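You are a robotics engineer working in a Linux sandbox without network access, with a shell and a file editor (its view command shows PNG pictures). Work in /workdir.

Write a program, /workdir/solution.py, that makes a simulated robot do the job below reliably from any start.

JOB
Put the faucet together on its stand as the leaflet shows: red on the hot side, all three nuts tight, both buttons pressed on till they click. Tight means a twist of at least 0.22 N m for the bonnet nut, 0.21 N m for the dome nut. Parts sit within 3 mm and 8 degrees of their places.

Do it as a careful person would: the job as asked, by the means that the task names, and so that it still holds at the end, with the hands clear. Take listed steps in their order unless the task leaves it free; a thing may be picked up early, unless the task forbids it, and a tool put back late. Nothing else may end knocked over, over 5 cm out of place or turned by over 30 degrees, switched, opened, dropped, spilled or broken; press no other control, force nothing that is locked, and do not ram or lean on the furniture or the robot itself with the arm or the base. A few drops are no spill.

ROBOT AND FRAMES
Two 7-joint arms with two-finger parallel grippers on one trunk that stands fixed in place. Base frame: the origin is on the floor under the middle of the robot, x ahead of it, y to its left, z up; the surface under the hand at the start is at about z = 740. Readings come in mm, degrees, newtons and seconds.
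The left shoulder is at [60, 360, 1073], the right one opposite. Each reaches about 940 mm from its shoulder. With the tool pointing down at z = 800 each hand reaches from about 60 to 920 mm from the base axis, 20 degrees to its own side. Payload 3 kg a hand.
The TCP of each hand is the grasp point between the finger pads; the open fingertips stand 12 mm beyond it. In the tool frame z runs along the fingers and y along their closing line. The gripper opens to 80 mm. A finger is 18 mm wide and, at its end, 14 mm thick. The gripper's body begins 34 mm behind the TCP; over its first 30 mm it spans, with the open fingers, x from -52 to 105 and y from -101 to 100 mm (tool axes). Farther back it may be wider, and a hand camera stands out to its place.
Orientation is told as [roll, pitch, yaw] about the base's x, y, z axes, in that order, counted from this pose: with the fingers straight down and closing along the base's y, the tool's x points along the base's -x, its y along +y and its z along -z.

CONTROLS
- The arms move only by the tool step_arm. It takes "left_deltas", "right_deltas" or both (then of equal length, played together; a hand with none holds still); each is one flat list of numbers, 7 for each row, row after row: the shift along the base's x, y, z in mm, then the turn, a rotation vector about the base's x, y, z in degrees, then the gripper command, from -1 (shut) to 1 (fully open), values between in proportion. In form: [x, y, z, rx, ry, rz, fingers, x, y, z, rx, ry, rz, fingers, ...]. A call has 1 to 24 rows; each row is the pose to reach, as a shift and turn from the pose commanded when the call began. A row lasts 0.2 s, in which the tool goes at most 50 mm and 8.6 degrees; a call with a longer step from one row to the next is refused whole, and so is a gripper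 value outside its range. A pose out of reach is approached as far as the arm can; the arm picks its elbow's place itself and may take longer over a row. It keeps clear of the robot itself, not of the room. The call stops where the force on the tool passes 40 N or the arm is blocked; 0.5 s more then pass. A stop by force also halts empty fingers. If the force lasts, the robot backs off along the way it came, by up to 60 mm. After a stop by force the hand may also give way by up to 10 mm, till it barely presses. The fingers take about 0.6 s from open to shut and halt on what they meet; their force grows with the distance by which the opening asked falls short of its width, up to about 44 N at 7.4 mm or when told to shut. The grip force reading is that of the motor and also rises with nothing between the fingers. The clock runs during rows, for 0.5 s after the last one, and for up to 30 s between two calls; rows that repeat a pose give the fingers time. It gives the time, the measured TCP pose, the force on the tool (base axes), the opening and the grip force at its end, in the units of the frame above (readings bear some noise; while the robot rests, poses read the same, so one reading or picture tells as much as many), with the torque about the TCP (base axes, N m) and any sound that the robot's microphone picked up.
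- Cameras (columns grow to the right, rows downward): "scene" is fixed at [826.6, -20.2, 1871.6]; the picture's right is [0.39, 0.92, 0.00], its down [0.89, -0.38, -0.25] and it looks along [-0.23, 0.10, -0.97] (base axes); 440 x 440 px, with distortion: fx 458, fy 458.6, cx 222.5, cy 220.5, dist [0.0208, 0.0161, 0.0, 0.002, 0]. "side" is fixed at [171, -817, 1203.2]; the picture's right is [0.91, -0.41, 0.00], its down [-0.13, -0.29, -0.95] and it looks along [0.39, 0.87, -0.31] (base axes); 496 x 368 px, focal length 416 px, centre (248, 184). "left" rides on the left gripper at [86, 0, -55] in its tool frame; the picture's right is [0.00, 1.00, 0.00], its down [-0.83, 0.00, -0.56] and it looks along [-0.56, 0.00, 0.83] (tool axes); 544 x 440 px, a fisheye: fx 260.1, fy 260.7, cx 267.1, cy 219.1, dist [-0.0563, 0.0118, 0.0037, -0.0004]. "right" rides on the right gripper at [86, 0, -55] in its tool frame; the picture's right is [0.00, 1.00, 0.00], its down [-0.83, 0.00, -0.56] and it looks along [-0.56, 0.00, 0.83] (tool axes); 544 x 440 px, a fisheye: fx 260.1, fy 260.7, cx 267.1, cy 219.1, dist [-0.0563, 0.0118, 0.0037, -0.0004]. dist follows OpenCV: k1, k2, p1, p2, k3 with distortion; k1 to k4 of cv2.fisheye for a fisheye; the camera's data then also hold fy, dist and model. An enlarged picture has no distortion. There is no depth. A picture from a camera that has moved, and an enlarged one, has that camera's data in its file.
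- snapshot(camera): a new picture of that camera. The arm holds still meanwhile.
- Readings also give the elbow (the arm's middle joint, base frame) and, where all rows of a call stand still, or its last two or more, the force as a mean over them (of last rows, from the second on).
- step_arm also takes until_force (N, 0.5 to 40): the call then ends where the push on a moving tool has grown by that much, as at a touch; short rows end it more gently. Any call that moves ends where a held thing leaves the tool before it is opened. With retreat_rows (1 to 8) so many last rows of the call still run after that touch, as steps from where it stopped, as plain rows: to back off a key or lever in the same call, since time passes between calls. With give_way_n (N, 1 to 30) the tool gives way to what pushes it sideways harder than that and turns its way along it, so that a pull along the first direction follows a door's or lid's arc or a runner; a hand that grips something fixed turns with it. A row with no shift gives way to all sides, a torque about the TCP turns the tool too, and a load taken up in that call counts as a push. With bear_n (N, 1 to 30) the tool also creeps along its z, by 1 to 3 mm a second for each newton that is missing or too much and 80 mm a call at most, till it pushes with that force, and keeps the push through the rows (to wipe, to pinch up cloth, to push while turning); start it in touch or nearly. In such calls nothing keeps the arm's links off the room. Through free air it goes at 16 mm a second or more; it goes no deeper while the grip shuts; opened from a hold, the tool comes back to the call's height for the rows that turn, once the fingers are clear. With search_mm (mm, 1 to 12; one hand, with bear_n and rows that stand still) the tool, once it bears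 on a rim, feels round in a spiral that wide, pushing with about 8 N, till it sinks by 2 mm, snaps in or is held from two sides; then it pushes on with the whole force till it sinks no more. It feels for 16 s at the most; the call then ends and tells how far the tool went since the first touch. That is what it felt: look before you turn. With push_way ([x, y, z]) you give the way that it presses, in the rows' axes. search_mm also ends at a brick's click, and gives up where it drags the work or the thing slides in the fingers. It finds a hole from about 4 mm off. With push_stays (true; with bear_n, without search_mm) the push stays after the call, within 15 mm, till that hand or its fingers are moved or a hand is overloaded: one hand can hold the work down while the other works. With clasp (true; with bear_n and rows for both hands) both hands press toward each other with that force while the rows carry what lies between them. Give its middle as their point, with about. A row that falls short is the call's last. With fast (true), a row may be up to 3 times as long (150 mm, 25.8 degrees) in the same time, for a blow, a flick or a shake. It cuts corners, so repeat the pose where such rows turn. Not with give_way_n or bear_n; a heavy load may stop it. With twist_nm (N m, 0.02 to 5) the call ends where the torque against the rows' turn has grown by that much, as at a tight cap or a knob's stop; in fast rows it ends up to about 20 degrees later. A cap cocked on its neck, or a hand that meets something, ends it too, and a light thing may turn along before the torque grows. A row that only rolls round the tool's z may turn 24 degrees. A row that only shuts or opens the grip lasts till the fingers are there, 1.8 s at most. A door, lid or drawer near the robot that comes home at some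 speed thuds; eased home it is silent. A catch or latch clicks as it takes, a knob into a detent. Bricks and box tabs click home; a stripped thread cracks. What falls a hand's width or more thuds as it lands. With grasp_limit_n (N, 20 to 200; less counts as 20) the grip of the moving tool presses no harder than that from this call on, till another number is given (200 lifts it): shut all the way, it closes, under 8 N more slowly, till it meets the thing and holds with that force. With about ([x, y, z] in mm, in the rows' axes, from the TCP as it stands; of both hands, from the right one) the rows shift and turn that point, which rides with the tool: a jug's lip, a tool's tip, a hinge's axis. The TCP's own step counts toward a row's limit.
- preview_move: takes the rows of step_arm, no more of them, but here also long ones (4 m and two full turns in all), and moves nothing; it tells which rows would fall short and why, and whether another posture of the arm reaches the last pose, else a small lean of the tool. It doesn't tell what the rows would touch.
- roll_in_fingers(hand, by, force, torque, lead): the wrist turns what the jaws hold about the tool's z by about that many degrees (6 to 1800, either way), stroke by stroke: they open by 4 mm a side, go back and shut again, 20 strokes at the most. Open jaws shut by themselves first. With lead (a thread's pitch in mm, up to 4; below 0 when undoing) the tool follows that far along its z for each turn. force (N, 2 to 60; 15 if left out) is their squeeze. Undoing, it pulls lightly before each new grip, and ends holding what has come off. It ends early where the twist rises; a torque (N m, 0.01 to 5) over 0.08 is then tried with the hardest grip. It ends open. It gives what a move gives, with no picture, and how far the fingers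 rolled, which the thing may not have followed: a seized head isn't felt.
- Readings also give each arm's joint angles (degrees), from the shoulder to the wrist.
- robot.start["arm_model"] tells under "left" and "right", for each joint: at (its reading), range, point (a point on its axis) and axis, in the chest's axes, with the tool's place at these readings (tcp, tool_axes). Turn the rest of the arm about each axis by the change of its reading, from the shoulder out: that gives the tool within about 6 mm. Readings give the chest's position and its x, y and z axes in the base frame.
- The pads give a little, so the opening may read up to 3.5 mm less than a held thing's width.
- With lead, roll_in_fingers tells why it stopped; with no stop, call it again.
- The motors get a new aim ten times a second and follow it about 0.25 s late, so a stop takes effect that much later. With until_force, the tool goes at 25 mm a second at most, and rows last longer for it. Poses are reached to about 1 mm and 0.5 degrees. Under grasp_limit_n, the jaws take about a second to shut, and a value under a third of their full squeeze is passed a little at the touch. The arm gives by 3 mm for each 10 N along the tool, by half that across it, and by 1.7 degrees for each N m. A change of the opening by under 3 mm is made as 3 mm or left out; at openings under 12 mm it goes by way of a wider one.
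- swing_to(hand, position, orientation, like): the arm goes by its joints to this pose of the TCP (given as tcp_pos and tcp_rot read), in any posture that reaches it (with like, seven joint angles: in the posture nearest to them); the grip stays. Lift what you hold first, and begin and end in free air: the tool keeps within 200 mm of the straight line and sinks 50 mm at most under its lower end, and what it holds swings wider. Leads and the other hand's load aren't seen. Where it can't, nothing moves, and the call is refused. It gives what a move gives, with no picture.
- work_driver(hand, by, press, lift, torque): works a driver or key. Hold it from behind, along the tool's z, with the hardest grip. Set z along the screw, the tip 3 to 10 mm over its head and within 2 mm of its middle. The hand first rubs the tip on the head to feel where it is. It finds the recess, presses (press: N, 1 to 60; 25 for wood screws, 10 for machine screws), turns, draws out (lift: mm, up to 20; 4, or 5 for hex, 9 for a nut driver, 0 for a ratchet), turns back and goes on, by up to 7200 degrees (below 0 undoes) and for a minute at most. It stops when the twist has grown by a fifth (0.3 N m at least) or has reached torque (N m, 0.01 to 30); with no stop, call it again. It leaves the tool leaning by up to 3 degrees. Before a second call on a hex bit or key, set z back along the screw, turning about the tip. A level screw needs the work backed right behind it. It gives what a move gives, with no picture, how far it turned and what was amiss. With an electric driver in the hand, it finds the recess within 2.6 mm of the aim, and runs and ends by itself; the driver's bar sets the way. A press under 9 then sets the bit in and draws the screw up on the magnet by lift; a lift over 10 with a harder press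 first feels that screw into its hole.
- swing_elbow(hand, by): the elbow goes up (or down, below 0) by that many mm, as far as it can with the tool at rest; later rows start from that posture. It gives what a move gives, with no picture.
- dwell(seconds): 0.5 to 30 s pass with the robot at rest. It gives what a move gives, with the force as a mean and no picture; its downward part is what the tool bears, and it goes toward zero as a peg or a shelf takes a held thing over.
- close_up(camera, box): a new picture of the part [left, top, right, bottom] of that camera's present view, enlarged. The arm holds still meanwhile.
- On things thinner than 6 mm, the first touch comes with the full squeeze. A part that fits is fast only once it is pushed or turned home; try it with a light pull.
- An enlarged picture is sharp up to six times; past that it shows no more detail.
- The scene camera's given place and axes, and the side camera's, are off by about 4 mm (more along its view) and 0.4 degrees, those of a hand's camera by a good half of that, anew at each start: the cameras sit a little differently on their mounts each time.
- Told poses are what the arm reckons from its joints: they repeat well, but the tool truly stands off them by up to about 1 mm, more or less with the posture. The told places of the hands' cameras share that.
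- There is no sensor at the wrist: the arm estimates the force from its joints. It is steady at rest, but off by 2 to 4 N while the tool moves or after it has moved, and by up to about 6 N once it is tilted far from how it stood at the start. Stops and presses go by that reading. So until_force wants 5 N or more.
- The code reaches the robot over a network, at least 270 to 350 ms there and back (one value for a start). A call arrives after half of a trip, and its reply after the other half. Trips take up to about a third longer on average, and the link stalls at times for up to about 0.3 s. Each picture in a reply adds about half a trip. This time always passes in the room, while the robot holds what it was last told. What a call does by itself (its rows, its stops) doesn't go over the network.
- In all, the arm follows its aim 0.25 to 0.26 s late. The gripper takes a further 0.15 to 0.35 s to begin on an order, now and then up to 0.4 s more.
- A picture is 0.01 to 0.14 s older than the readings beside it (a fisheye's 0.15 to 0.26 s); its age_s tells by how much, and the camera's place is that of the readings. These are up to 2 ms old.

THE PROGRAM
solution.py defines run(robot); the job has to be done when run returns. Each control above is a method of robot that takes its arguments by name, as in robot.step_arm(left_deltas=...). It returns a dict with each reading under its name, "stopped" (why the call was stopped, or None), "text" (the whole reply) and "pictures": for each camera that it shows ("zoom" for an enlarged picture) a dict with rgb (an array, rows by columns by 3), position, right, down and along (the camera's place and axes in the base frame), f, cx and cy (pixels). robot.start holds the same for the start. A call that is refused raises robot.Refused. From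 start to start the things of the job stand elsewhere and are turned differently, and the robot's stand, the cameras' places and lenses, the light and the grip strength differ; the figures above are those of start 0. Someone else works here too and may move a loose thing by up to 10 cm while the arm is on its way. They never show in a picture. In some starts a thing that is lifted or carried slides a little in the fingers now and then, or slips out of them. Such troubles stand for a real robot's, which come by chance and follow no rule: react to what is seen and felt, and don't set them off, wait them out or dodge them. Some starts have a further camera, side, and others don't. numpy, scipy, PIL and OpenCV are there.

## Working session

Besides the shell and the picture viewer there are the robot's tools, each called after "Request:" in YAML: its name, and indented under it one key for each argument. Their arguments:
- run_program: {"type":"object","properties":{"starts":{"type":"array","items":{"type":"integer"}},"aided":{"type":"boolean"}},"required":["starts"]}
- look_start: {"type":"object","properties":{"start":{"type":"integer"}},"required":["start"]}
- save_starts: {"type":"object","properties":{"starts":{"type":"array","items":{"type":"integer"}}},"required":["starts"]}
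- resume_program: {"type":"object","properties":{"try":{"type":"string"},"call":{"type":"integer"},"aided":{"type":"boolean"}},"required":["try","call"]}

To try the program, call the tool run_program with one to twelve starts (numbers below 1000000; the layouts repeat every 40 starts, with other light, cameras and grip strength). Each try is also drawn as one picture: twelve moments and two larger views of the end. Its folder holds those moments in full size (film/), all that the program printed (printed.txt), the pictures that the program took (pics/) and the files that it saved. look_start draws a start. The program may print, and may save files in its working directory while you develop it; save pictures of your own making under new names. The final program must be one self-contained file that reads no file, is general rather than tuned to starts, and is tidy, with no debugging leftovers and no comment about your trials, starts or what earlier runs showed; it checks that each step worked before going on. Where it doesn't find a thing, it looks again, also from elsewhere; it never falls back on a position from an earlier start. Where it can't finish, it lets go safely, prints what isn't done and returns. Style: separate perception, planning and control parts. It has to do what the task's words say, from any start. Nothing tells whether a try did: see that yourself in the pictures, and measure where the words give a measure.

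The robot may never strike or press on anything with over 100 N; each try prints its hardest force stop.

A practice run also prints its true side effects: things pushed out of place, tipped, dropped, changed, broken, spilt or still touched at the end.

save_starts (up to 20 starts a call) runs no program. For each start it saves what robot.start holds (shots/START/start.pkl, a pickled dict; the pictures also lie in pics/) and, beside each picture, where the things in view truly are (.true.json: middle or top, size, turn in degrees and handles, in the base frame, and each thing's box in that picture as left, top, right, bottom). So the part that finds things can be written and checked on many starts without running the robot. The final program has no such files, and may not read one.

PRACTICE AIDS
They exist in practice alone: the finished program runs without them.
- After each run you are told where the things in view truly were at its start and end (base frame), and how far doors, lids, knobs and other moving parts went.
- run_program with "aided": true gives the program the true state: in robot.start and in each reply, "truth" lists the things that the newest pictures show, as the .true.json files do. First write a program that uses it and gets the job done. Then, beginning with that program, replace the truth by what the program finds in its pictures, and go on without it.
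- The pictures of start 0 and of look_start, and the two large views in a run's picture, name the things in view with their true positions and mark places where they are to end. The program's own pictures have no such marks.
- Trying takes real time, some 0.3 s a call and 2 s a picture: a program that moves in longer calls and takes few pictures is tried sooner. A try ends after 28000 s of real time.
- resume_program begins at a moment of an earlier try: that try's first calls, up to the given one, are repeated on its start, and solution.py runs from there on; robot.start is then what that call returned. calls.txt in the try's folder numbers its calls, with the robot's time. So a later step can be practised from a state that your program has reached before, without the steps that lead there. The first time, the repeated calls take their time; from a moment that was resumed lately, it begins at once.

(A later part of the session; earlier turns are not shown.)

```bash
cd /workdir/dev; cat p4_planning.py
```

```text
# ======================================================================== planning

TRAVEL_Z = 898.0        # the hand and its load pass over everything on the table at this height
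MOST_STRETCH, EASY_STRETCH = 715.0, 660.0       # from the shoulder to the wrist
LEAST_STRETCH, CRAMPED_STRETCH = 220.0, 330.0
MOST_TWIST, EASY_TWIST = 152.0, 110.0           # of the last joint, from the middle of its range
LEAST_FLEX, EASY_FLEX = 22.0, 40.0              # between the forearm and the tool
LIGHT_PUSH, FIRM_PUSH = 10.0, 34.0
QUARTER_TURN = 20.0     # the cost of leaving a part a quarter turn from upright
MAKESHIFT = 70.0        # the cost of letting go of a part so that it may tip over

# Where each part is gripped: the height of the TCP over the part's foot, and the part's width there.
GRIPS = {GASKET: (11.5, 55), PLATE: (14, 55), SEAT: (17, 20), BONNET: (18, 35), DOME: (14.5, 28), SLEEVE: (31, 45),
         HANDLE: (18, 40), ROD: (110, 14.6), SPOUT: (42, 30),
         **{shape: (48, 8) for shape in CARTRIDGES.values()}, **{shape: (14, 22) for shape in BUTTONS.values()}}


class Reach:
    """What an arm can reach with its elbow up."""
    UPPER_ARM, FOREARM, WRIST_LINK, HAND = 327.0, 393.0, 88.0, 207.0

    def __init__(self, start, side):
        model = start['arm_model'][side]
        self.shoulder = np.array(start['chest position']) + np.array(model['point'][0]) @ start['chest axes']
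        self.middle_twist = np.mean(model['range'][6]) * np.sign(np.dot(model['axis'][6], model['tool_axes'][2]) * -1)

    def bend(self, pose, swivel=0.0):
        """With the elbow swung so far aside: the wrist, the forearm's direction and that on to the tool's axis."""
        fingers = pose[:3, 2]
        wrist = flange = pose[:3, 3] - self.HAND * fingers
        for _ in range(3):
            stretch, way = np.linalg.norm(wrist - self.shoulder), unit(wrist - self.shoulder)
            cosine = (self.FOREARM ** 2 + stretch ** 2 - self.UPPER_ARM ** 2) / (2 * self.FOREARM * stretch)
            dip, aside = np.arccos(min(cosine, 1.0)) - np.radians(12), np.radians(swivel)
            down = unit(way * way[2] - Z)
            forearm = way * np.cos(dip) + (down * np.cos(aside) + np.cross(way, down) * np.sin(aside)) * np.sin(dip)
            link = unit(forearm - (forearm @ fingers) * fingers)
            wrist = flange - self.WRIST_LINK * link
        return wrist, forearm, link

    def posture(self, pose):
        """The stretch, the twist and the flex with which the arm holds the tool in a pose."""
        wrist, forearm, link = self.bend(pose)
        twist = np.degrees(np.arctan2(np.cross(link, pose[:3, 0]) @ pose[:3, 2], -link @ pose[:3, 0]))
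        flex = np.degrees(np.arccos(forearm @ pose[:3, 2])) * (link[:2] @ (wrist - self.shoulder)[:2] > 0)
        return np.linalg.norm(wrist - self.shoulder), wrap(twist - self.middle_twist), flex

    def limbs(self, pose):
        """The room that the wrist and the forearm may take, wherever the arm puts its elbow."""
        solids = []
        for swivel in (-32, 0, 32):
            wrist, forearm, link = self.bend(pose, swivel)
            hinge = np.cross(link, pose[:3, 2])
            solids += [Cylinder(wrist - 45 * hinge, wrist + 40 * hinge, 50),
                       Cylinder(wrist + 40 * hinge, wrist + 130 * hinge, 56),
                       Cylinder(wrist, wrist - 300 * forearm, 52),
                       Cylinder(wrist + 80 * hinge, wrist + 40 * hinge - 170 * forearm, 45),
                       Cylinder(wrist, wrist + (self.WRIST_LINK + 45) * link, 52)]
        return solids

    def cost(self, pose, room=0.0):
        """How awkward a pose is; infinite if it is out of reach or leaves less room than asked to twist."""
        stretch, twist, flex = self.posture(pose)
        twist = abs(twist) + room
        if not LEAST_STRETCH < stretch < MOST_STRETCH or twist > MOST_TWIST or flex < LEAST_FLEX:
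            return np.inf
        return (stretch / 600 + 3 * ramp(stretch, EASY_STRETCH, MOST_STRETCH)
                + 2 * ramp(stretch, CRAMPED_STRETCH, LEAST_STRETCH) + 2 * ramp(flex, EASY_FLEX, LEAST_FLEX)
                + twist / 200 + 2 * ramp(twist, EASY_TWIST, MOST_TWIST))

    def route(self, start, goal, step=45.0):
        """Poses along the straight line to a goal that turn the way round which the last joint allows."""
        first, last = start[:3, :3], goal[:3, :3]
        swing = rotvec_of(turn_between(first[:, 2], last[:, 2]))
        roll = rotvec_of(last @ (turn(swing) @ first).T) @ -last[:, 2]
        unrolled = self.posture(frame(goal[:3, 3], turn(swing) @ first))[1]
        drift = wrap(unrolled - self.posture(start)[1])
        wanted = self.posture(goal)[1] - self.posture(start)[1] - drift
        roll += 360 * round((wanted - roll) / 360) * (abs(roll) > 25)
        shift = goal[:3, 3] - start[:3, 3]
        count = int(np.ceil(max(1, np.linalg.norm(shift) / step, np.hypot(np.linalg.norm(swing), roll) / 8)))
        return [frame(start[:3, 3] + share * shift, turn(share * swing) @ first @ turn(-Z * share * roll))
                for share in np.arange(1, count + 1) / count]


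@dataclass(eq=False)
class Grasp:
    pose: np.ndarray        # of the tool, in the part's frame
    width: float
    cost: float = 0.0
    play: float = 12.0      # how much wider than the part the fingers open

    @property
    def opening(self):
        return self.width + self.play


def tool_pose(position, yaw=0.0, lean=0.0):
    """The tool pointing down, then leaning about its closing line (above 0: the camera rises)."""
    return frame(position, turn(Z * yaw) @ turn(Y * lean) @ TOOL_DOWN)


def plain_grasps(shape, spacing=15.0):
    """The grasps with which a part can be put in its place."""
    height, width = GRIPS[shape]
    if shape in (GASKET, PLATE):        # at the middle: held to one side, they wedge on the post
        return [Grasp(tool_pose((3.5, 0, height), yaw), width) for yaw in (90, -90)]
    if shape is SPOUT:                  # leaning away from the hand that holds the tube
        return [Grasp(tool_pose(Z * height, 180, -10), width)]
    return [Grasp(tool_pose(Z * height, yaw), width) for yaw in np.arange(0, 360, spacing)]


def tube_grasp(spout, index=3, share=0.63, way=1, roll=0):
    """From above on a lying spout's tube; with way 1 the camera is on the outlet's side."""
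    up, tube = Y * np.sign(spout.pose[2, 1]), SPOUT.solids[index]
    axes = np.stack([way * tube.axis, np.cross(-up, way * tube.axis), -up], 1)
    middle = frame(tube.start + share * (tube.end - tube.start), axes @ turn(X * roll))
    return Grasp(middle @ frame(Z * -4), 2 * tube.radius, abs(roll) / 10 + (index == 4))


def righting_grasps(shape):
    """From above on a part that has fallen over, with the closing line across its axis."""
    part = shape.part
    width = GRIPS[part][1]
    if shape.round:
        middle = frame(Z * min(part.height / 2, part.height - 8.5), turn(X * 180))
        return [Grasp(middle @ tool_pose(Z * 6, yaw), width) for yaw in range(0, 360, 15)]
    spots = [(11, 20), (40, 8)] if part in CARTRIDGES.values() else [(107 if part is ROD else part.height / 2, width)]
    return [Grasp(frame(Z * z, turn(X * -90)) @ tool_pose(Z * 6, yaw), width) for z, width in spots for yaw in (90, -90)]


def upright_grasps(thing):
    """All grasps from straight above with which a part can be taken from where it lies."""
    if thing.shape is SPOUT:
        up = np.sign(thing.pose[2, 1])
        return [tube_grasp(thing, *spot, way, roll) for spot in ((2, 0.45), (2, 0.8), (3, 0.5), (4, 0.5))
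                for way in (1, -1) for roll in (0, 15, -15)] + \
               [Grasp(frame((0, 4 * up, 24.5), np.stack([way * up * X, way * Z, -up * Y], 1)), 49, 1.0) for way in (1, -1)]
    if thing.shape in (GASKET, PLATE):      # across the strip, or over one end with a finger in the big hole
        height, width = GRIPS[thing.shape]
        return [Grasp(tool_pose((3.5, y, height), yaw), width, abs(y) / 40)
                for y in (-60, -48, -24, 0, 24, 48, 60) for yaw in (90, -90)] + \
               [Grasp(tool_pose((0, y, height + 1), yaw), 20.5, 3.0, 8.5) for y in (72.5, -72.5) for yaw in (0, 180)]
    return righting_grasps(thing.shape) if thing.shape.tumbled_from else plain_grasps(thing.shape, 7.5)


def leaned(grasp, lean, corner):
    """The grasp, leaning about its closing line, and holding so many mm toward the pads' lower corners."""
    pad = frame((np.sign(lean) * corner, 0, max(6, 5 + abs(lean) / 12 + corner / 4)))
    return replace(grasp, pose=grasp.pose @ frame(Z * 6, turn(Y * lean)) @ inverse(pad),
                   cost=grasp.cost + abs(lean) / 10 + 2 * (corner > 2))


def off_the_floor(thing, grasp):
    """The grasp, drawn back as far as the hand needs to stay off what a part lies on; none if that is too far."""
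    floor = thing.skin[:, 2].min() + 1.5
    if thing.shape.leans or thing.shape is ROD or floor < TABLE_Z + 5:
        floor = TABLE_Z
    rise = max(0.0, floor + 1 - lowest_point(thing.pose @ grasp.pose, grasp.opening))
    if rise < (3.5 if thing.shape.part.round else 6):
        return replace(grasp, pose=shifted(grasp.pose, thing.pose[2, :3] * rise))
    return None


def carrying_grasps(thing):
    """All grasps with which a part can be taken from where it lies, leaning ones too."""
    leans = [(0, 0)] + [(way * angle, 2 * (angle > 30)) for angle in range(12, 53, 4) for way in (1, -1)]
    leans += [(way * angle, 5) for angle in (32, 36, 40) for way in (1, -1) if thing.shape.height > 15]
    grasps = [off_the_floor(thing, leaned(grasp, *lean)) for grasp in upright_grasps(thing) for lean in leans]
    return [grasp for grasp in grasps if grasp]


def fetching_grasps(thing):
    """The grasps with which a part can be taken on its way to the faucet."""
    if thing.shape is ROD:
        return carrying_grasps(thing)
    if thing.shape.part is ROD:     # leaning back over its knob
        return [grasp for grasp in carrying_grasps(thing) if grasp.pose[2, 2] < -0.6]
    if thing.shape.tumbled_from:
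        return []
    return [tube_grasp(thing)] if thing.shape is SPOUT else plain_grasps(thing.shape)


def shifting_grasps(thing):
    """The grasps with which a part can be set down elsewhere; those that right a fallen one cost least."""
    if thing.shape is ROD:
        return []
    if not thing.shape.tumbled_from:
        return carrying_grasps(thing)
    return [replace(grasp, cost=grasp.cost + cheapest(ways_to_rest(thing.shape, grasp))[0])
            for grasp in carrying_grasps(thing)]


def next_grasps(shape, rest):
    """If a part is let go on its side in a pose over the origin: how it then lies, and the grasps that right it."""
    for thing in at_rest(Thing(shape, shifted(rest, Z * TABLE_Z))):
        if thing.shape in ON_ITS_SIDE.values():
            grasps = [grasp for grasp in fetching_grasps(thing) or shifting_grasps(thing) if grasp.cost < QUARTER_TURN]
            return Thing(thing.shape, shifted(thing.pose, -Z * TABLE_Z)), grasps
    return None, []


class Obstacles:
    """The things around a place, as points, also lowered: what comes from above has to pass them."""
    DROPS = (0, 12, 25, 50, 80, 120)

    def __init__(self, things, place, span=260):
        self.things, self.points, self.owners = things, np.zeros((0, 3)), np.zeros(0, int)
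        for index, thing in enumerate(things):
            skin = thing.skin[np.linalg.norm(thing.skin[:, :2] - place[:2], axis=1) < span]
            if len(skin):
                points = np.vstack([skin - Z * drop for drop in self.DROPS])
                points = points[points[:, 2] > TABLE_Z]
                points = points[np.unique(np.rint(points / 3) @ [1, 1e3, 1e6], return_index=True)[1]]
                self.points = np.vstack([self.points, points])
                self.owners = np.append(self.owners, np.full(len(points), index))

    def clearance(self, body, above=-np.inf):
        """How near a body comes to the points above a height (30 at most), and to which thing."""
        local = carry(inverse(body.pose), self.points)
        best, owner = 30.0, None
        for solid in body.shape.solids:
            low, high = solid.bounds
            near = np.all((local > low - best) & (local < high + best), 1) & (self.points[:, 2] > above)
            if near.any():
                distances = solid.distance(local[near])
                if distances.min() < best:
                    best, owner = distances.min(), self.things[self.owners[near][distances.argmin()]]
        return best, owner

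    @cached_property
    def tall(self):
        points = np.vstack([thing.skin for thing in self.things] + [np.zeros((0, 3))])
        return points[points[:, 2] > TABLE_Z + 25]

    def meet(self, solids):
        """Whether the table or something tall, near or far, touches one of the solids."""
        for solid in solids:
            low, high = solid.bounds
            near = self.tall[np.all((self.tall > low - 2) & (self.tall < high + 2), 1)]
            if low[2] < TABLE_Z + 15 or np.any(solid.distance(near) < 2):
                return True
        return False

    def hide(self, tool, point):
        """Whether something stands between the hand's camera and a point."""
        ray = point + np.linspace(0.1, 1, 25)[:, None] * (carry(tool, (86, 0, -55)) - point)
        return any(thing.distance(ray).min() < 0 for thing in self.things)


def crowding(clearance):
    return np.inf if clearance < 1.5 else 4 * ramp(-clearance, -12, -1.5) ** 2


def corners_of(solids):
    return np.vstack([np.stack(np.meshgrid(*np.transpose(solid.bounds)), -1).reshape(-1, 3) for solid in solids])


FINGER_CORNERS, PALM_CORNERS = corners_of(gripper(0).solids[:3]), corners_of(PALM[:-1])


def lowest_point(pose, opening):
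    """The height of the fingertips, or of the hand's body with 4 mm to spare."""
    fingers = np.vstack([(FINGER_CORNERS + Y * opening / 2) * (1, way, 1) for way in (1, -1)])
    return pose[2, 3] + min((fingers @ pose[2, :3]).min(), (PALM_CORNERS @ pose[2, :3]).min() - 4)


def rate_grasps(reach, thing, grasps, obstacles, enough=6):
    """The best of the grasps that are free and in reach, with their whole costs; also the things in the way."""
    costs = [grasp.cost + max(reach.cost(thing.pose @ grasp.pose),
                              reach.cost(at_height(thing.pose @ grasp.pose, TRAVEL_Z + 30))) for grasp in grasps]
    rated, blockers = [], []
    for index in np.argsort(costs):
        if costs[index] == np.inf or (len(rated) >= enough and costs[index] > rated[enough - 1].cost):
            break
        grasp = grasps[index]
        tool = thing.pose @ grasp.pose
        for play in (12, 5) if grasp.play == 12 else [grasp.play]:
            clearance, blocker = obstacles.clearance(Thing(gripper(grasp.width + play), tool))
            if clearance > 4:
                break
        if crowding(clearance) == np.inf:
            blockers.append(blocker)
        elif lowest_point(tool, grasp.width + play) > TABLE_Z - 1 and not obstacles.meet(reach.limbs(tool)):
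< truncated lines 285-286 >
...   rated = sorted([*rated, Grasp(grasp.pose, grasp.width, cost, play)], key=lambda other: other.cost)
    return rated, blockers


def tool_cost(reach, tool, opening, obstacles, room=0.0):
    """How awkward it is to come down to a pose, and to twist by room degrees either way there."""
    cost = max(reach.cost(tool, room), reach.cost(shifted(tool, Z * 100), room))
    if cost == np.inf or lowest_point(tool, opening) < TABLE_Z - 1 or obstacles.meet(reach.limbs(tool)):
        return np.inf
    hands = [Thing(gripper(opening), shifted(tool, Z) @ frame(rotation=turn(Z * twist))) for twist in {-room, 0, room}]
    return cost + crowding(min(obstacles.clearance(hand)[0] for hand in hands) + 1.5)


def ways_to_rest(shape, grasp):
    """(cost, pose) in which a part can be let go over the table's origin with the hand clear of it, the best first.

    A part may be let go a little high or tilted. Failing all else, it is let go with the tool upright.
    """
    part, closing = shape.part, grasp.pose[:3, 1]
    rests = [(0, rest[:3, :3]) for rest in part.rests if part is not ROD]
    if part.round:
        rests += [(QUARTER_TURN, turn(X * 90) @ turn(Z * (way - heading(closing)))) for way in (0, 180)]
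    if part in EITHER_WAY_UP or part in UPSIDE_DOWN:
        rests.append((2 * QUARTER_TURN * (part in UPSIDE_DOWN), turn(X * 180)))
    tilts = [(abs(tilt) / 3, turn(closing * tilt)) for tilt in ((0, 5, -5, 10, -10, 14, -14) if part.round else (0,))]
    choices = [(cost + more, rest @ tilt) for cost, rest in rests for more, tilt in tilts]
    ways = []
    for cost, rotation in [*choices, (MAKESHIFT, TOOL_DOWN @ grasp.pose[:3, :3].T)]:
        if rotation[2] @ grasp.pose[:3, 2] < -0.4:
            pose = centred(shape, frame(-Z * (part.skin @ rotation[2]).min(), rotation))
            rise = max(0.0, -lowest_point(pose @ grasp.pose, grasp.opening))
            if rise < 6:
                ways.append((cost + rise / 2, shifted(pose, Z * rise)))
    return sorted(ways, key=lambda way: way[0])


def travel_height(tool, load=None):
    """The height of the TCP at which the hand, turned like this, and its load pass over everything."""
    lowest = lowest_point(tool, 40)
    if load is not None:
        lowest = min(lowest, carry(tool, load.skin)[:, 2].min())
    return TRAVEL_Z + tool[2, 3] - lowest


@dataclass(eq=False)
class Step:
    """A step of the leaflet. Heights are over the deck."""
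    title: str
    shape: Shape
    place: tuple            # of the part's foot, in the stand's frame
    entry: float            # from this height down, its foot may touch the stand
    caught: float           # below this height, it has found its way in
    release: float          # the hand takes it down to this height, or as far as it goes
    top: float              # the height of the face that is pressed once it is home
    straddle: float = 0.0   # the opening of the fingers that press it
    force: float = LIGHT_PUSH
    screwed: bool = False
    clicks: bool = False

    @property
    def part(self):
        return Thing(self.shape, frame(self.place))


def both_sides(title, shapes, foot, *numbers, **more):
    return [Step(f'{title} on the {side} side', shape, (0, y, foot), *numbers, **more)
            for side, y, shape in zip(('hot', 'cold'), (VALVE_Y, -VALVE_Y), shapes)]


STEPS = [
    Step('the gasket', GASKET, (0, 0, 0), 75, 72, 28.7, 3, 21, FIRM_PUSH),
    Step('the deck plate', PLATE, (0, 0, 3), 75, 28.8, 27, 13, 21),
    *both_sides('the valve seat', [SEAT] * 2, 4, 30, 28, 25, VALVE_TOP),
    *both_sides('the cartridge', CARTRIDGES.values(), 14, 30, 28.5, 12, 73, force=FIRM_PUSH),
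    *both_sides('the bonnet nut', [BONNET] * 2, 21.5, 73, 29, 24, 37.5, 14, screwed=True),
    Step('the spout', SPOUT, (0, 0, 13.5), 75, 16.5, 11.5, 63, 14),
    Step('the dome nut', DOME, (0, 0, 63), 75, 74, 70, 81, screwed=True),
    *both_sides('the trim sleeve', [SLEEVE] * 2, 13, 73, 17, 11, 43, 14),
    *both_sides('the handle', [HANDLE] * 2, 43, 73, 47, 41, 67, 14),
    *both_sides('the button', BUTTONS.values(), 68, 73, 72, 66.5, 79, force=FIRM_PUSH, clicks=True),
    Step('the lift rod', ROD, (ROD_X, 0, -12), 32, -8, -14, 104),
]


@dataclass(eq=False)
class Errand:
    """A hand takes a part with a grasp."""
    cost: float
    side: str
    thing: Thing
    grasp: Grasp


def cheapest(options):
    """Of (cost, ...) entries the one that costs least; an infinite cost if there is none."""
    return min(options, key=lambda option: option[0], default=(np.inf, None))


def opposite(side):
    return 'right' if side == 'left' else 'left'


class Planner:
    """Chooses hands, grasps and poses from what is known of the scene."""

    def __init__(self, scene, reaches):
        self.scene, self.reaches = scene, reaches
        self.failures = []      # the tool's poses in which grasps have gone wrong

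    def obstacles(self, side, place, without=None, more=()):
        return Obstacles([*self.scene.things(side, without), *more], place)

    def grasps(self, side, thing, grasps, more=()):
        for tool in self.failures:
            grasps = [replace(grasp, cost=grasp.cost + 5 * alike(thing.pose @ grasp.pose, tool, 15, 25))
                      for grasp in grasps]
        return rate_grasps(self.reaches[side], thing, grasps, self.obstacles(side, thing.position, thing, more))

    def goal(self, side, step, grasp, thing=None):
        """(cost, pose) in which a hand best brings a part to its place."""
        stand = self.scene.stand[side]
        goals = [stand @ frame((*step.place[:2], max(step.release, step.place[2]) + 2))]
        if step.shape.round:
            own = heading(-grasp.pose[:3, 0])
            goals = [goals[0] @ frame(rotation=turn(Z * (yaw - own))) for yaw in range(0, 360, 30)]
        obstacles = Obstacles(self.scene.things(side, thing, STEPS.index(step)), goals[0][:3, 3])
        return cheapest([(tool_cost(self.reaches[side], goal @ grasp.pose, grasp.width + 7, obstacles, 45 * step.screwed)
                          + 2 * obstacles.hide(goal @ grasp.pose, goal[:3, 3] + Z * step.shape.height), goal)
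                         for goal in goals])

    def meeting(self, side, grasp):
        """(cost, pose) in which a hand that holds the spout's tube best offers the hub to the other hand."""
        outward, up = (1 if side == 'left' else -1), -np.sign(grasp.pose[1, 2])
        axes = np.stack([up * outward * X, up * unit((0, outward, 1)), unit((0, -outward, 1))], 1)
        poses = [frame((x, 0, 1010), turn(Z * yaw) @ axes) @ frame((40, 0, -40))
                 for x in (500, 560) for yaw in range(-30, 31, 15)]
        taking = plain_grasps(SPOUT)[0].pose
        return cheapest([(self.reaches[side].cost(pose @ grasp.pose) + self.reaches[opposite(side)].cost(pose @ taking),
                          pose) for pose in poses])

    def fetching(self, step):
        """The best errand that gets a step's part to its place, if there is one."""
        errands = []
        for thing in self.scene.lying(step.shape):
            for side in self.reaches:
                grasps = self.grasps(side, thing, fetching_grasps(thing))[0]
                for grasp in grasps[:1] if step.shape.round and step.shape is not ROD else grasps:
                    if thing.shape is SPOUT:
                        rest = self.meeting(side, grasp)[0] + self.goal(opposite(side), step, plain_grasps(SPOUT)[0], thing)[0]
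                    else:
                        rest = self.goal(side, step, grasp, thing)[0]
                    errands.append(Errand(grasp.cost + rest, side, thing, grasp))
        return min((errand for errand in errands if errand.cost < np.inf), key=lambda errand: errand.cost, default=None)

    def faucet(self, side, steps):
        """The parts that some steps put on the stand."""
        return [Thing(step.shape, self.scene.stand[side] @ step.part.pose) for step in steps]

    def free_spots(self, side, thing):
        """Places in front of the robot with room for a part and a hand, the best first."""
        others = [*self.scene.things(side, thing), *self.faucet(side, STEPS)]
        taken = cKDTree(np.vstack([other.skin[:, :2] for other in others]))
        spots = np.stack(np.meshgrid(np.arange(410, 680, 20), np.arange(-420, 421, 20), [TABLE_Z]), -1).reshape(-1, 3)
        room = taken.query(spots[:, :2])[0] - np.linalg.norm((thing.shape.skin - thing.shape.middle)[:, :2], axis=1).max()
        costs = np.abs(spots[:, 1]) / 200 + np.abs(spots[:, 0] - 450) / 200 - np.minimum(room, 70) / 25
        useful = (room > 15) & (np.linalg.norm(spots - thing.middle, axis=1) > 60)
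        chosen = []
        for spot in spots[useful][np.argsort(costs[useful])]:
            if all(np.linalg.norm(spot - other) > 45 for other in chosen):
                chosen.append(spot)
        return chosen[:20]

    def resting_place(self, side, thing, grasp):
        """(cost, pose) in which a hand best lets go of a part on the table, or of the rod in its holder."""
        holders = [other.pose for other in self.scene.furniture if other.shape is HOLDER]
        if thing.shape is ROD and holders:
            poses = [holders[0] @ frame(ROD_SOCKET, turn(Z * yaw)) for yaw in range(0, 360, 30)]
            return cheapest([(self.reaches[side].cost(pose @ grasp.pose), pose) for pose in poses])
        spots = self.free_spots(side, thing)
        yaws = range(-60, 61, 30) if thing.shape is SPOUT else range(0, 360, 30)
        for price, rest in ways_to_rest(thing.shape, grasp):
            fallen, sequels = next_grasps(thing.shape, rest)
            for spot in spots:
                obstacles = self.obstacles(side, spot, thing)
                options = []
                for place in [frame(spot, turn(Z * yaw)) for yaw in yaws]:
                    cost = price + tool_cost(self.reaches[side], place @ rest @ grasp.pose, grasp.opening, obstacles)
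                    if sequels and cost < np.inf:
                        then = Thing(fallen.shape, place @ fallen.pose)
                        cost += min([sequel.cost / 2 for reach in self.reaches.values()
                                     for sequel in rate_grasps(reach, then, sequels, obstacles, 1)[0]], default=np.inf)
                    options.append((cost, place @ rest))
                if cheapest(options)[0] < np.inf:
                    return cheapest(options)
        return np.inf, None

    def shifting(self, things, depth=2):
        """The best errand that moves one of the things to a free spot, or else one of those in their way."""
        errands, blockers = [], []
        for thing in things:
            for side in self.reaches:
                grasps, in_the_way = self.grasps(side, thing, shifting_grasps(thing))
                blockers += in_the_way
                for grasp in grasps:
                    cost = self.resting_place(side, thing, grasp)[0]
                    if cost < MAKESHIFT:
                        errands.append(Errand(grasp.cost + cost, side, thing, grasp))
                        break
        blockers = [thing for thing in self.scene.loose if thing in blockers and thing.shape not in (ROD, GASKET)]
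        if not errands and blockers and depth:
            return self.shifting(blockers, depth - 1)
        return min(errands, key=lambda errand: errand.cost, default=None)

    def shut_in(self):
        """The loose parts that no hand could fetch when their turn comes, with the faucet as it will then be."""
        order, things = [step.shape for step in STEPS], []
        for thing in self.scene.loose:
            index = order.index(thing.shape.part)
            later = [other for other in self.scene.loose
                     if other is not thing and order.index(other.shape.part) >= index]
            for side, reach in self.reaches.items():
                then = [Thing(STAND, self.scene.stand[side]), *self.faucet(side, STEPS[:index]), *self.scene.furniture]
                if rate_grasps(reach, thing, fetching_grasps(thing), Obstacles(then + later, thing.position), 1)[0]:
                    break
            else:
                things.append(thing)
        return things

    def way_out(self, side, thing):
        """The least level shift that takes a lying part out from under the deck's edge."""
        stand = self.scene.stand[side]
        skin, (low, high) = carry(inverse(stand), thing.skin), STAND.solids[0].bounds
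        skin = skin[skin[:, 2] < low[2]]
        shifts = [length * way for length in range(0, 60, 3) for way in (X, -X, Y, -Y)]
        return next((stand[:3, :3] @ shift for shift in shifts
                     if not np.all((skin + shift > low - 2.5)[:, :2] & (skin + shift < high + 2.5)[:, :2], 1).any()), 0 * X)

    def at_the_post(self, tools, opening):
        """(cost, side, pose): the best hand and the best of some poses, given in the stand's frame."""
        options = []
        for side, reach in self.reaches.items():
            stand = self.scene.stand[side]
            obstacles = Obstacles(self.scene.furniture + self.scene.loose, stand[:3, 3])
            options += [(tool_cost(reach, stand @ tool, opening, obstacles) + index / 100, side, stand @ tool)
                        for index, tool in enumerate(tools)]
        return cheapest(options)

    def screwing(self, step):
        """(cost, side, pose) in which a hand best holds a nut that is home, in the middle of a stroke."""
        grasp = plain_grasps(step.shape)[0]
        goals = {side: self.goal(side, step, grasp) for side in self.reaches}
        return cheapest([(cost, side, at_height(goal, self.scene.stand[side][2, 3] + step.place[2]) @ grasp.pose)
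                         for side, (cost, goal) in goals.items()])

    def pressing(self, step, nudge=0.0):
        """(cost, side, pose) in which a hand's fingertips best press on a part that is home.

        A strip is pressed so far from its middle line: that frees one that has rolled and jammed.
        """
        if step.shape in (GASKET, PLATE):       # leaning, so that the hand's body clears the post
            return self.at_the_post([tool_pose((nudge, 0, step.top), yaw, 45) @ frame((9, 0, -FINGERTIP))
                                     for yaw in (180, 165, 195, 0, 15, -15)], step.straddle)
        options = []
        for side, reach in self.reaches.items():
            spot = self.scene.stand[side] @ frame((*step.place[:2], step.top))
            obstacles = Obstacles([thing for thing in self.scene.things(side)
                                   if thing.shape is STAND and step.place[1] or apart(thing.pose, spot) > 10], spot[:3, 3])
            tools = [spot @ tool_pose(Z * FINGERTIP, yaw) for yaw in range(0, 360, 30)]
            options += [(tool_cost(reach, tool, step.straddle, obstacles) + index / 100, side, tool)
                        for index, tool in enumerate(tools)]
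        return cheapest(options)
```

```bash
cd /workdir/dev; cat p5_control.py
```

```text
# ========================================================================= control

MOST_ROWS = 24
PARK_Z = 1060.0
SWING_ROOM = 110.0          # how far over its travel height the hand is for a swing
MOST_WINDING = 110.0        # of the first and third joints
GIVE_PER_TORQUE = 1.7       # degrees for each N m


class Trouble(Exception):
    """Something didn't go as it should."""


class Shortfall(Trouble):
    """An arm didn't get to a pose."""


class Link:
    """The robot, with its newest readings."""

    def __init__(self, robot):
        self.robot, self.readings = robot, dict(robot.start)
        self.clicks = 0         # how many it has heard

    def call(self, name, **arguments):
        try:
            reply = getattr(self.robot, name)(**arguments)
        except self.robot.Refused as refusal:
            log('  refused', str(refusal)[:300])
            raise Trouble(f'{name} was refused: {refusal}') from refusal
        self.readings.update(reply)
        self.clicks += any(line.startswith('heard') and ('snap' in line or 'click' in line)
                           for line in reply['text'].splitlines())
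        return reply


class Arm:
    """One arm with its gripper and its camera."""

    def __init__(self, link, side):
        self.link, self.side = link, side
        self.outward = 1 if side == 'left' else -1
        self.reach, self.camera = Reach(link.readings, side), Camera()
        self.aim = self.pose            # the pose last asked for
        self.commanded = self.pose      # the pose that the robot counts its rows from
        self.fingers = 1.0              # the gripper's command
        self.load, self.width = None, 0.0       # the thing in the fingers, in the tool frame, and its width there
        picture = link.readings['pictures'][side]
        self.lens = {key: picture[key] for key in ('f', 'cx', 'cy', 'dist')}
        self.picture_size = np.array(picture['rgb'].shape[1::-1])
        self.eye = inverse(self.pose) @ pose_of_picture(picture)

    def reading(self, name):
        return np.array(self.link.readings[f'{self.side}_{name}'])

    @property
    def pose(self):
        angles = Rotation.from_euler('xyz', self.reading('tcp_rot'), degrees=True)
        return frame(self.reading('tcp_pos'), angles.as_matrix() @ TOOL_DOWN)

    @property
    def opening(self):
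        return float(self.reading('opening'))

    @property
    def hand(self):
        return Thing(gripper(self.opening), self.pose)

    @property
    def held(self):
        return Thing(self.load.shape, self.pose @ self.load.pose)

    @property
    def wound(self):
        """Whether the first and third joints have wound up against each other."""
        return np.abs(self.reading('joint angles')[[0, 2]]).max() > MOST_WINDING

    def rows(self, poses):
        origin = self.commanded
        return [float(number) for pose in poses for number in
                (*(pose - origin)[:3, 3], *rotvec_of(pose[:3, :3] @ origin[:3, :3].T), self.fingers)]

    def follow(self, poses, **options):
        """Go through the poses, a row each; tells why the arm stopped, if it did."""
        for first in range(0, len(poses), MOST_ROWS - 4):
            part = poses[first:first + MOST_ROWS - 4]
            reply = self.link.call('step_arm', **{f'{self.side}_deltas': self.rows(part)}, **options)
            short = 'out of reach' in reply['text'] and np.linalg.norm((self.pose - part[-1])[:3, 3]) > 8
            self.aim = self.commanded = self.pose if reply['stopped'] or short else part[-1]
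            if reply['stopped']:
                return reply['stopped']
            if short:
                log('  short', extra(reply)[:150], self.reading('joint angles'))
                raise Shortfall(f'the {self.side} arm can not reach a pose')
        return None

    def move(self, *goals, step=45.0):
        """Go straight to each goal in turn, through free air."""
        for way in (goals, goals[-1:]):
            poses = [self.aim]
            for goal in way:
                poses += self.reach.route(poses[-1], goal, step)
            stopped = self.follow(poses[1:])
            if stopped:
                raise Trouble(f'the {self.side} arm was stopped: {stopped}')
            if self.settle():
                return
            if np.linalg.norm((self.pose - goals[-1])[:3, 3]) > 15:
                break
        self.aim = self.pose
        raise Shortfall(f'the {self.side} arm fell short of a pose')

    def settle(self):
        """In free air: allow for how far the arm stands off its aim; tells whether that is little."""
        shift, twist = (self.pose - self.aim)[:3, 3], rotvec_of(self.pose[:3, :3] @ self.aim[:3, :3].T)
        arrived = np.linalg.norm(shift) < 2.5 and np.linalg.norm(twist) < 2
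        share = 0.6 if arrived else 1.0
        arrived or log('  off', shift, twist)
        self.commanded = frame(self.aim[:3, 3] + share * shift, turn(share * twist) @ self.aim[:3, :3])
        if not arrived:
            self.aim = self.commanded
        return arrived

    def unwind(self):
        """If the arm is wound up: go high up and swing back to the usual posture."""
        if not self.wound:
            return
        height = travel_height(self.aim, self.load) + SWING_ROOM
        for _ in range(12):         # at a joint's end it gets there only bit by bit
            if self.aim[2, 3] < height - 1:
                with suppress(Shortfall):
                    self.move(at_height(self.aim, height), step=20)
        joints = self.reading('joint angles')
        like = [wrap(joints[0] + joints[2]), joints[1] * np.sign(np.cos(np.radians(joints[2]))), 0, *joints[3:]]
        for shift in (0, 0, 40), (-60, 0, 40), (-60, 80 * self.outward, 0), (-140, 40 * self.outward, 80):
            if self.wound and self.aim[2, 3] > height - 40:
                with suppress(Trouble):
                    self.link.call('swing_to', hand=self.side, position=(self.reading('tcp_pos') + shift).tolist(),
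                                   orientation=self.reading('tcp_rot').tolist(), like=[float(angle) for angle in like])
                    self.aim = self.commanded = self.pose
                log('  unwound', joints, self.reading('joint angles'))

    def travel(self, goal):
        """Go up, over everything on the table, and down to a goal."""
        height = max(travel_height(self.aim, self.load), travel_height(goal, self.load))
        over = at_height(goal, max(height, goal[2, 3]))
        try:
            self.move(*[at_height(self.aim, height)] * bool(self.aim[2, 3] < height), over)
        except Shortfall:
            if not self.wound:
                raise
        self.unwind()
        if self.aim[2, 3] < height - 5:
            raise Shortfall(f'the {self.side} arm can not get up')
        for pose in over, goal:
            if not np.allclose(self.aim, pose, atol=0.01):
                self.move(pose)

    def park(self):
        rest = tool_pose((380, 520 * self.outward, PARK_Z))
        if np.linalg.norm(self.aim - rest) > 10:
            self.travel(rest)

    def feel(self, shift, force=8.0, step=2.0):
        """Move by a shift till something is touched; tells whether something was."""
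        start = self.aim
        stopped = self.follow(self.reach.route(start, shifted(start, shift), step), until_force=force)
        if stopped and 'line' in stopped:
            way = unit(shift)
            self.aim = self.commanded = shifted(start, way * (way @ (self.pose - start)[:3, 3]))
        return bool(stopped)

    def drive(self, tool, force):
        """Push the tool straight down to a pose, as far as a force takes it; tells how far it fell short."""
        rest = self.reading('force')[2]
        for _ in range(int((self.pose - tool)[2, 3] / 8) + 8):
            miss, spare = (tool - self.pose)[:3, 3], force - (self.reading('force')[2] - rest)
            if miss[2] > -0.5 or spare < 1:
                break
            depth = max(miss[2], -10 if spare > 5 else -0.4 * spare)
            lead = (self.aim - tool)[:2, 3]
            aside = np.clip(lead + np.clip(0.7 * miss[:2], -0.8, 0.8), -1.8, 1.8) - lead
            if self.feel(np.append(aside, depth), max(5.0, spare), 1.5):
                break
        log('    drive', (self.pose - tool)[:3, 3], self.reading('force'))
        self.relax()
        return (self.pose - tool)[2, 3]

    def wiggle(self, tool, radius):
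        """Bear down on something while going round a pose and twisting; tells how far above the pose that ends."""
        centre = at_height(tool, self.pose[2, 3] - 13)
        rounds = [frame(centre[:3, 3] + turn(Z * 45 * k) @ X * radius, turn(Z * radius / 2 * np.sin(k)) @ tool[:3, :3])
                  for k in range(16)]
        self.follow([*self.reach.route(self.aim, centre, 4.5), *rounds, centre])
        log('    wiggled', radius, (self.pose - tool)[:3, 3], self.reading('force'))
        self.relax()
        return (self.pose - tool)[2, 3]

    def relax(self):
        """Stop pushing."""
        if np.linalg.norm((self.pose - self.aim)[:3, 3]) > 1:
            self.follow([frame(self.pose[:3, 3], self.aim[:3, :3])])

    def twist(self):
        """How hard a turn about the tool's z is resisted: by the torque, and by how far the arm gives."""
        lag = rotvec_of(self.pose[:3, :3].T @ self.aim[:3, :3])[2]
        return (-self.reading('wrist_torque') @ self.pose[:3, 2] + lag / GIVE_PER_TORQUE) / 2

    def set_opening(self, width):
        """The fingers go to this opening during the next move."""
        self.fingers = float(np.clip(width / 40 - 1, -1, 1))

    def open(self, width):
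        self.set_opening(width)
        self.load = None
        self.follow([self.aim])

    def shut(self, force=200.0):
        self.set_opening(0)
        self.follow([self.aim], grasp_limit_n=force)

    def grip(self, thing, width):
        """Shut the fingers on a thing."""
        self.shut()
        self.width = width
        if not self.holds():
            raise Trouble(f'the fingers missed the {thing.shape.name}')

    def holds(self):
        return self.fingers == -1 and self.width - 4.5 < self.opening < self.width + 2.5

    def rise(self):
        """Go straight up to where the hand is clear of everything."""
        self.relax()
        self.unwind()
        height = travel_height(self.aim, self.load)
        if self.aim[2, 3] < height:
            self.move(at_height(self.aim, height), step=20)

    def close_up(self, box):
        box = np.clip(np.rint(box), 0, np.tile(self.picture_size, 2)).astype(int)
        reply = self.link.call('close_up', camera=self.side, box=box.tolist())
        return View(reply['pictures']['zoom'], self.camera, self.hand)

    def look(self, point, span):
        """A view of what lies within a span of a point."""
        ray = carry(inverse(self.pose @ self.eye), point)
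        angle = np.arctan2(np.hypot(*ray[:2]), ray[2])
        bent = angle * (1 + np.dot(self.lens['dist'], angle ** np.array([2, 4, 6, 8])))
        centre = np.array([self.lens['cx'], self.lens['cy']]) + self.lens['f'] * bent * unit(ray[:2])
        half = self.lens['f'] * np.clip(np.arctan2(span, np.linalg.norm(ray)), 0.15, 0.7)
        centre = np.clip(centre, half, self.picture_size - half)
        return self.close_up([*(centre - half), *(centre + half)])
```

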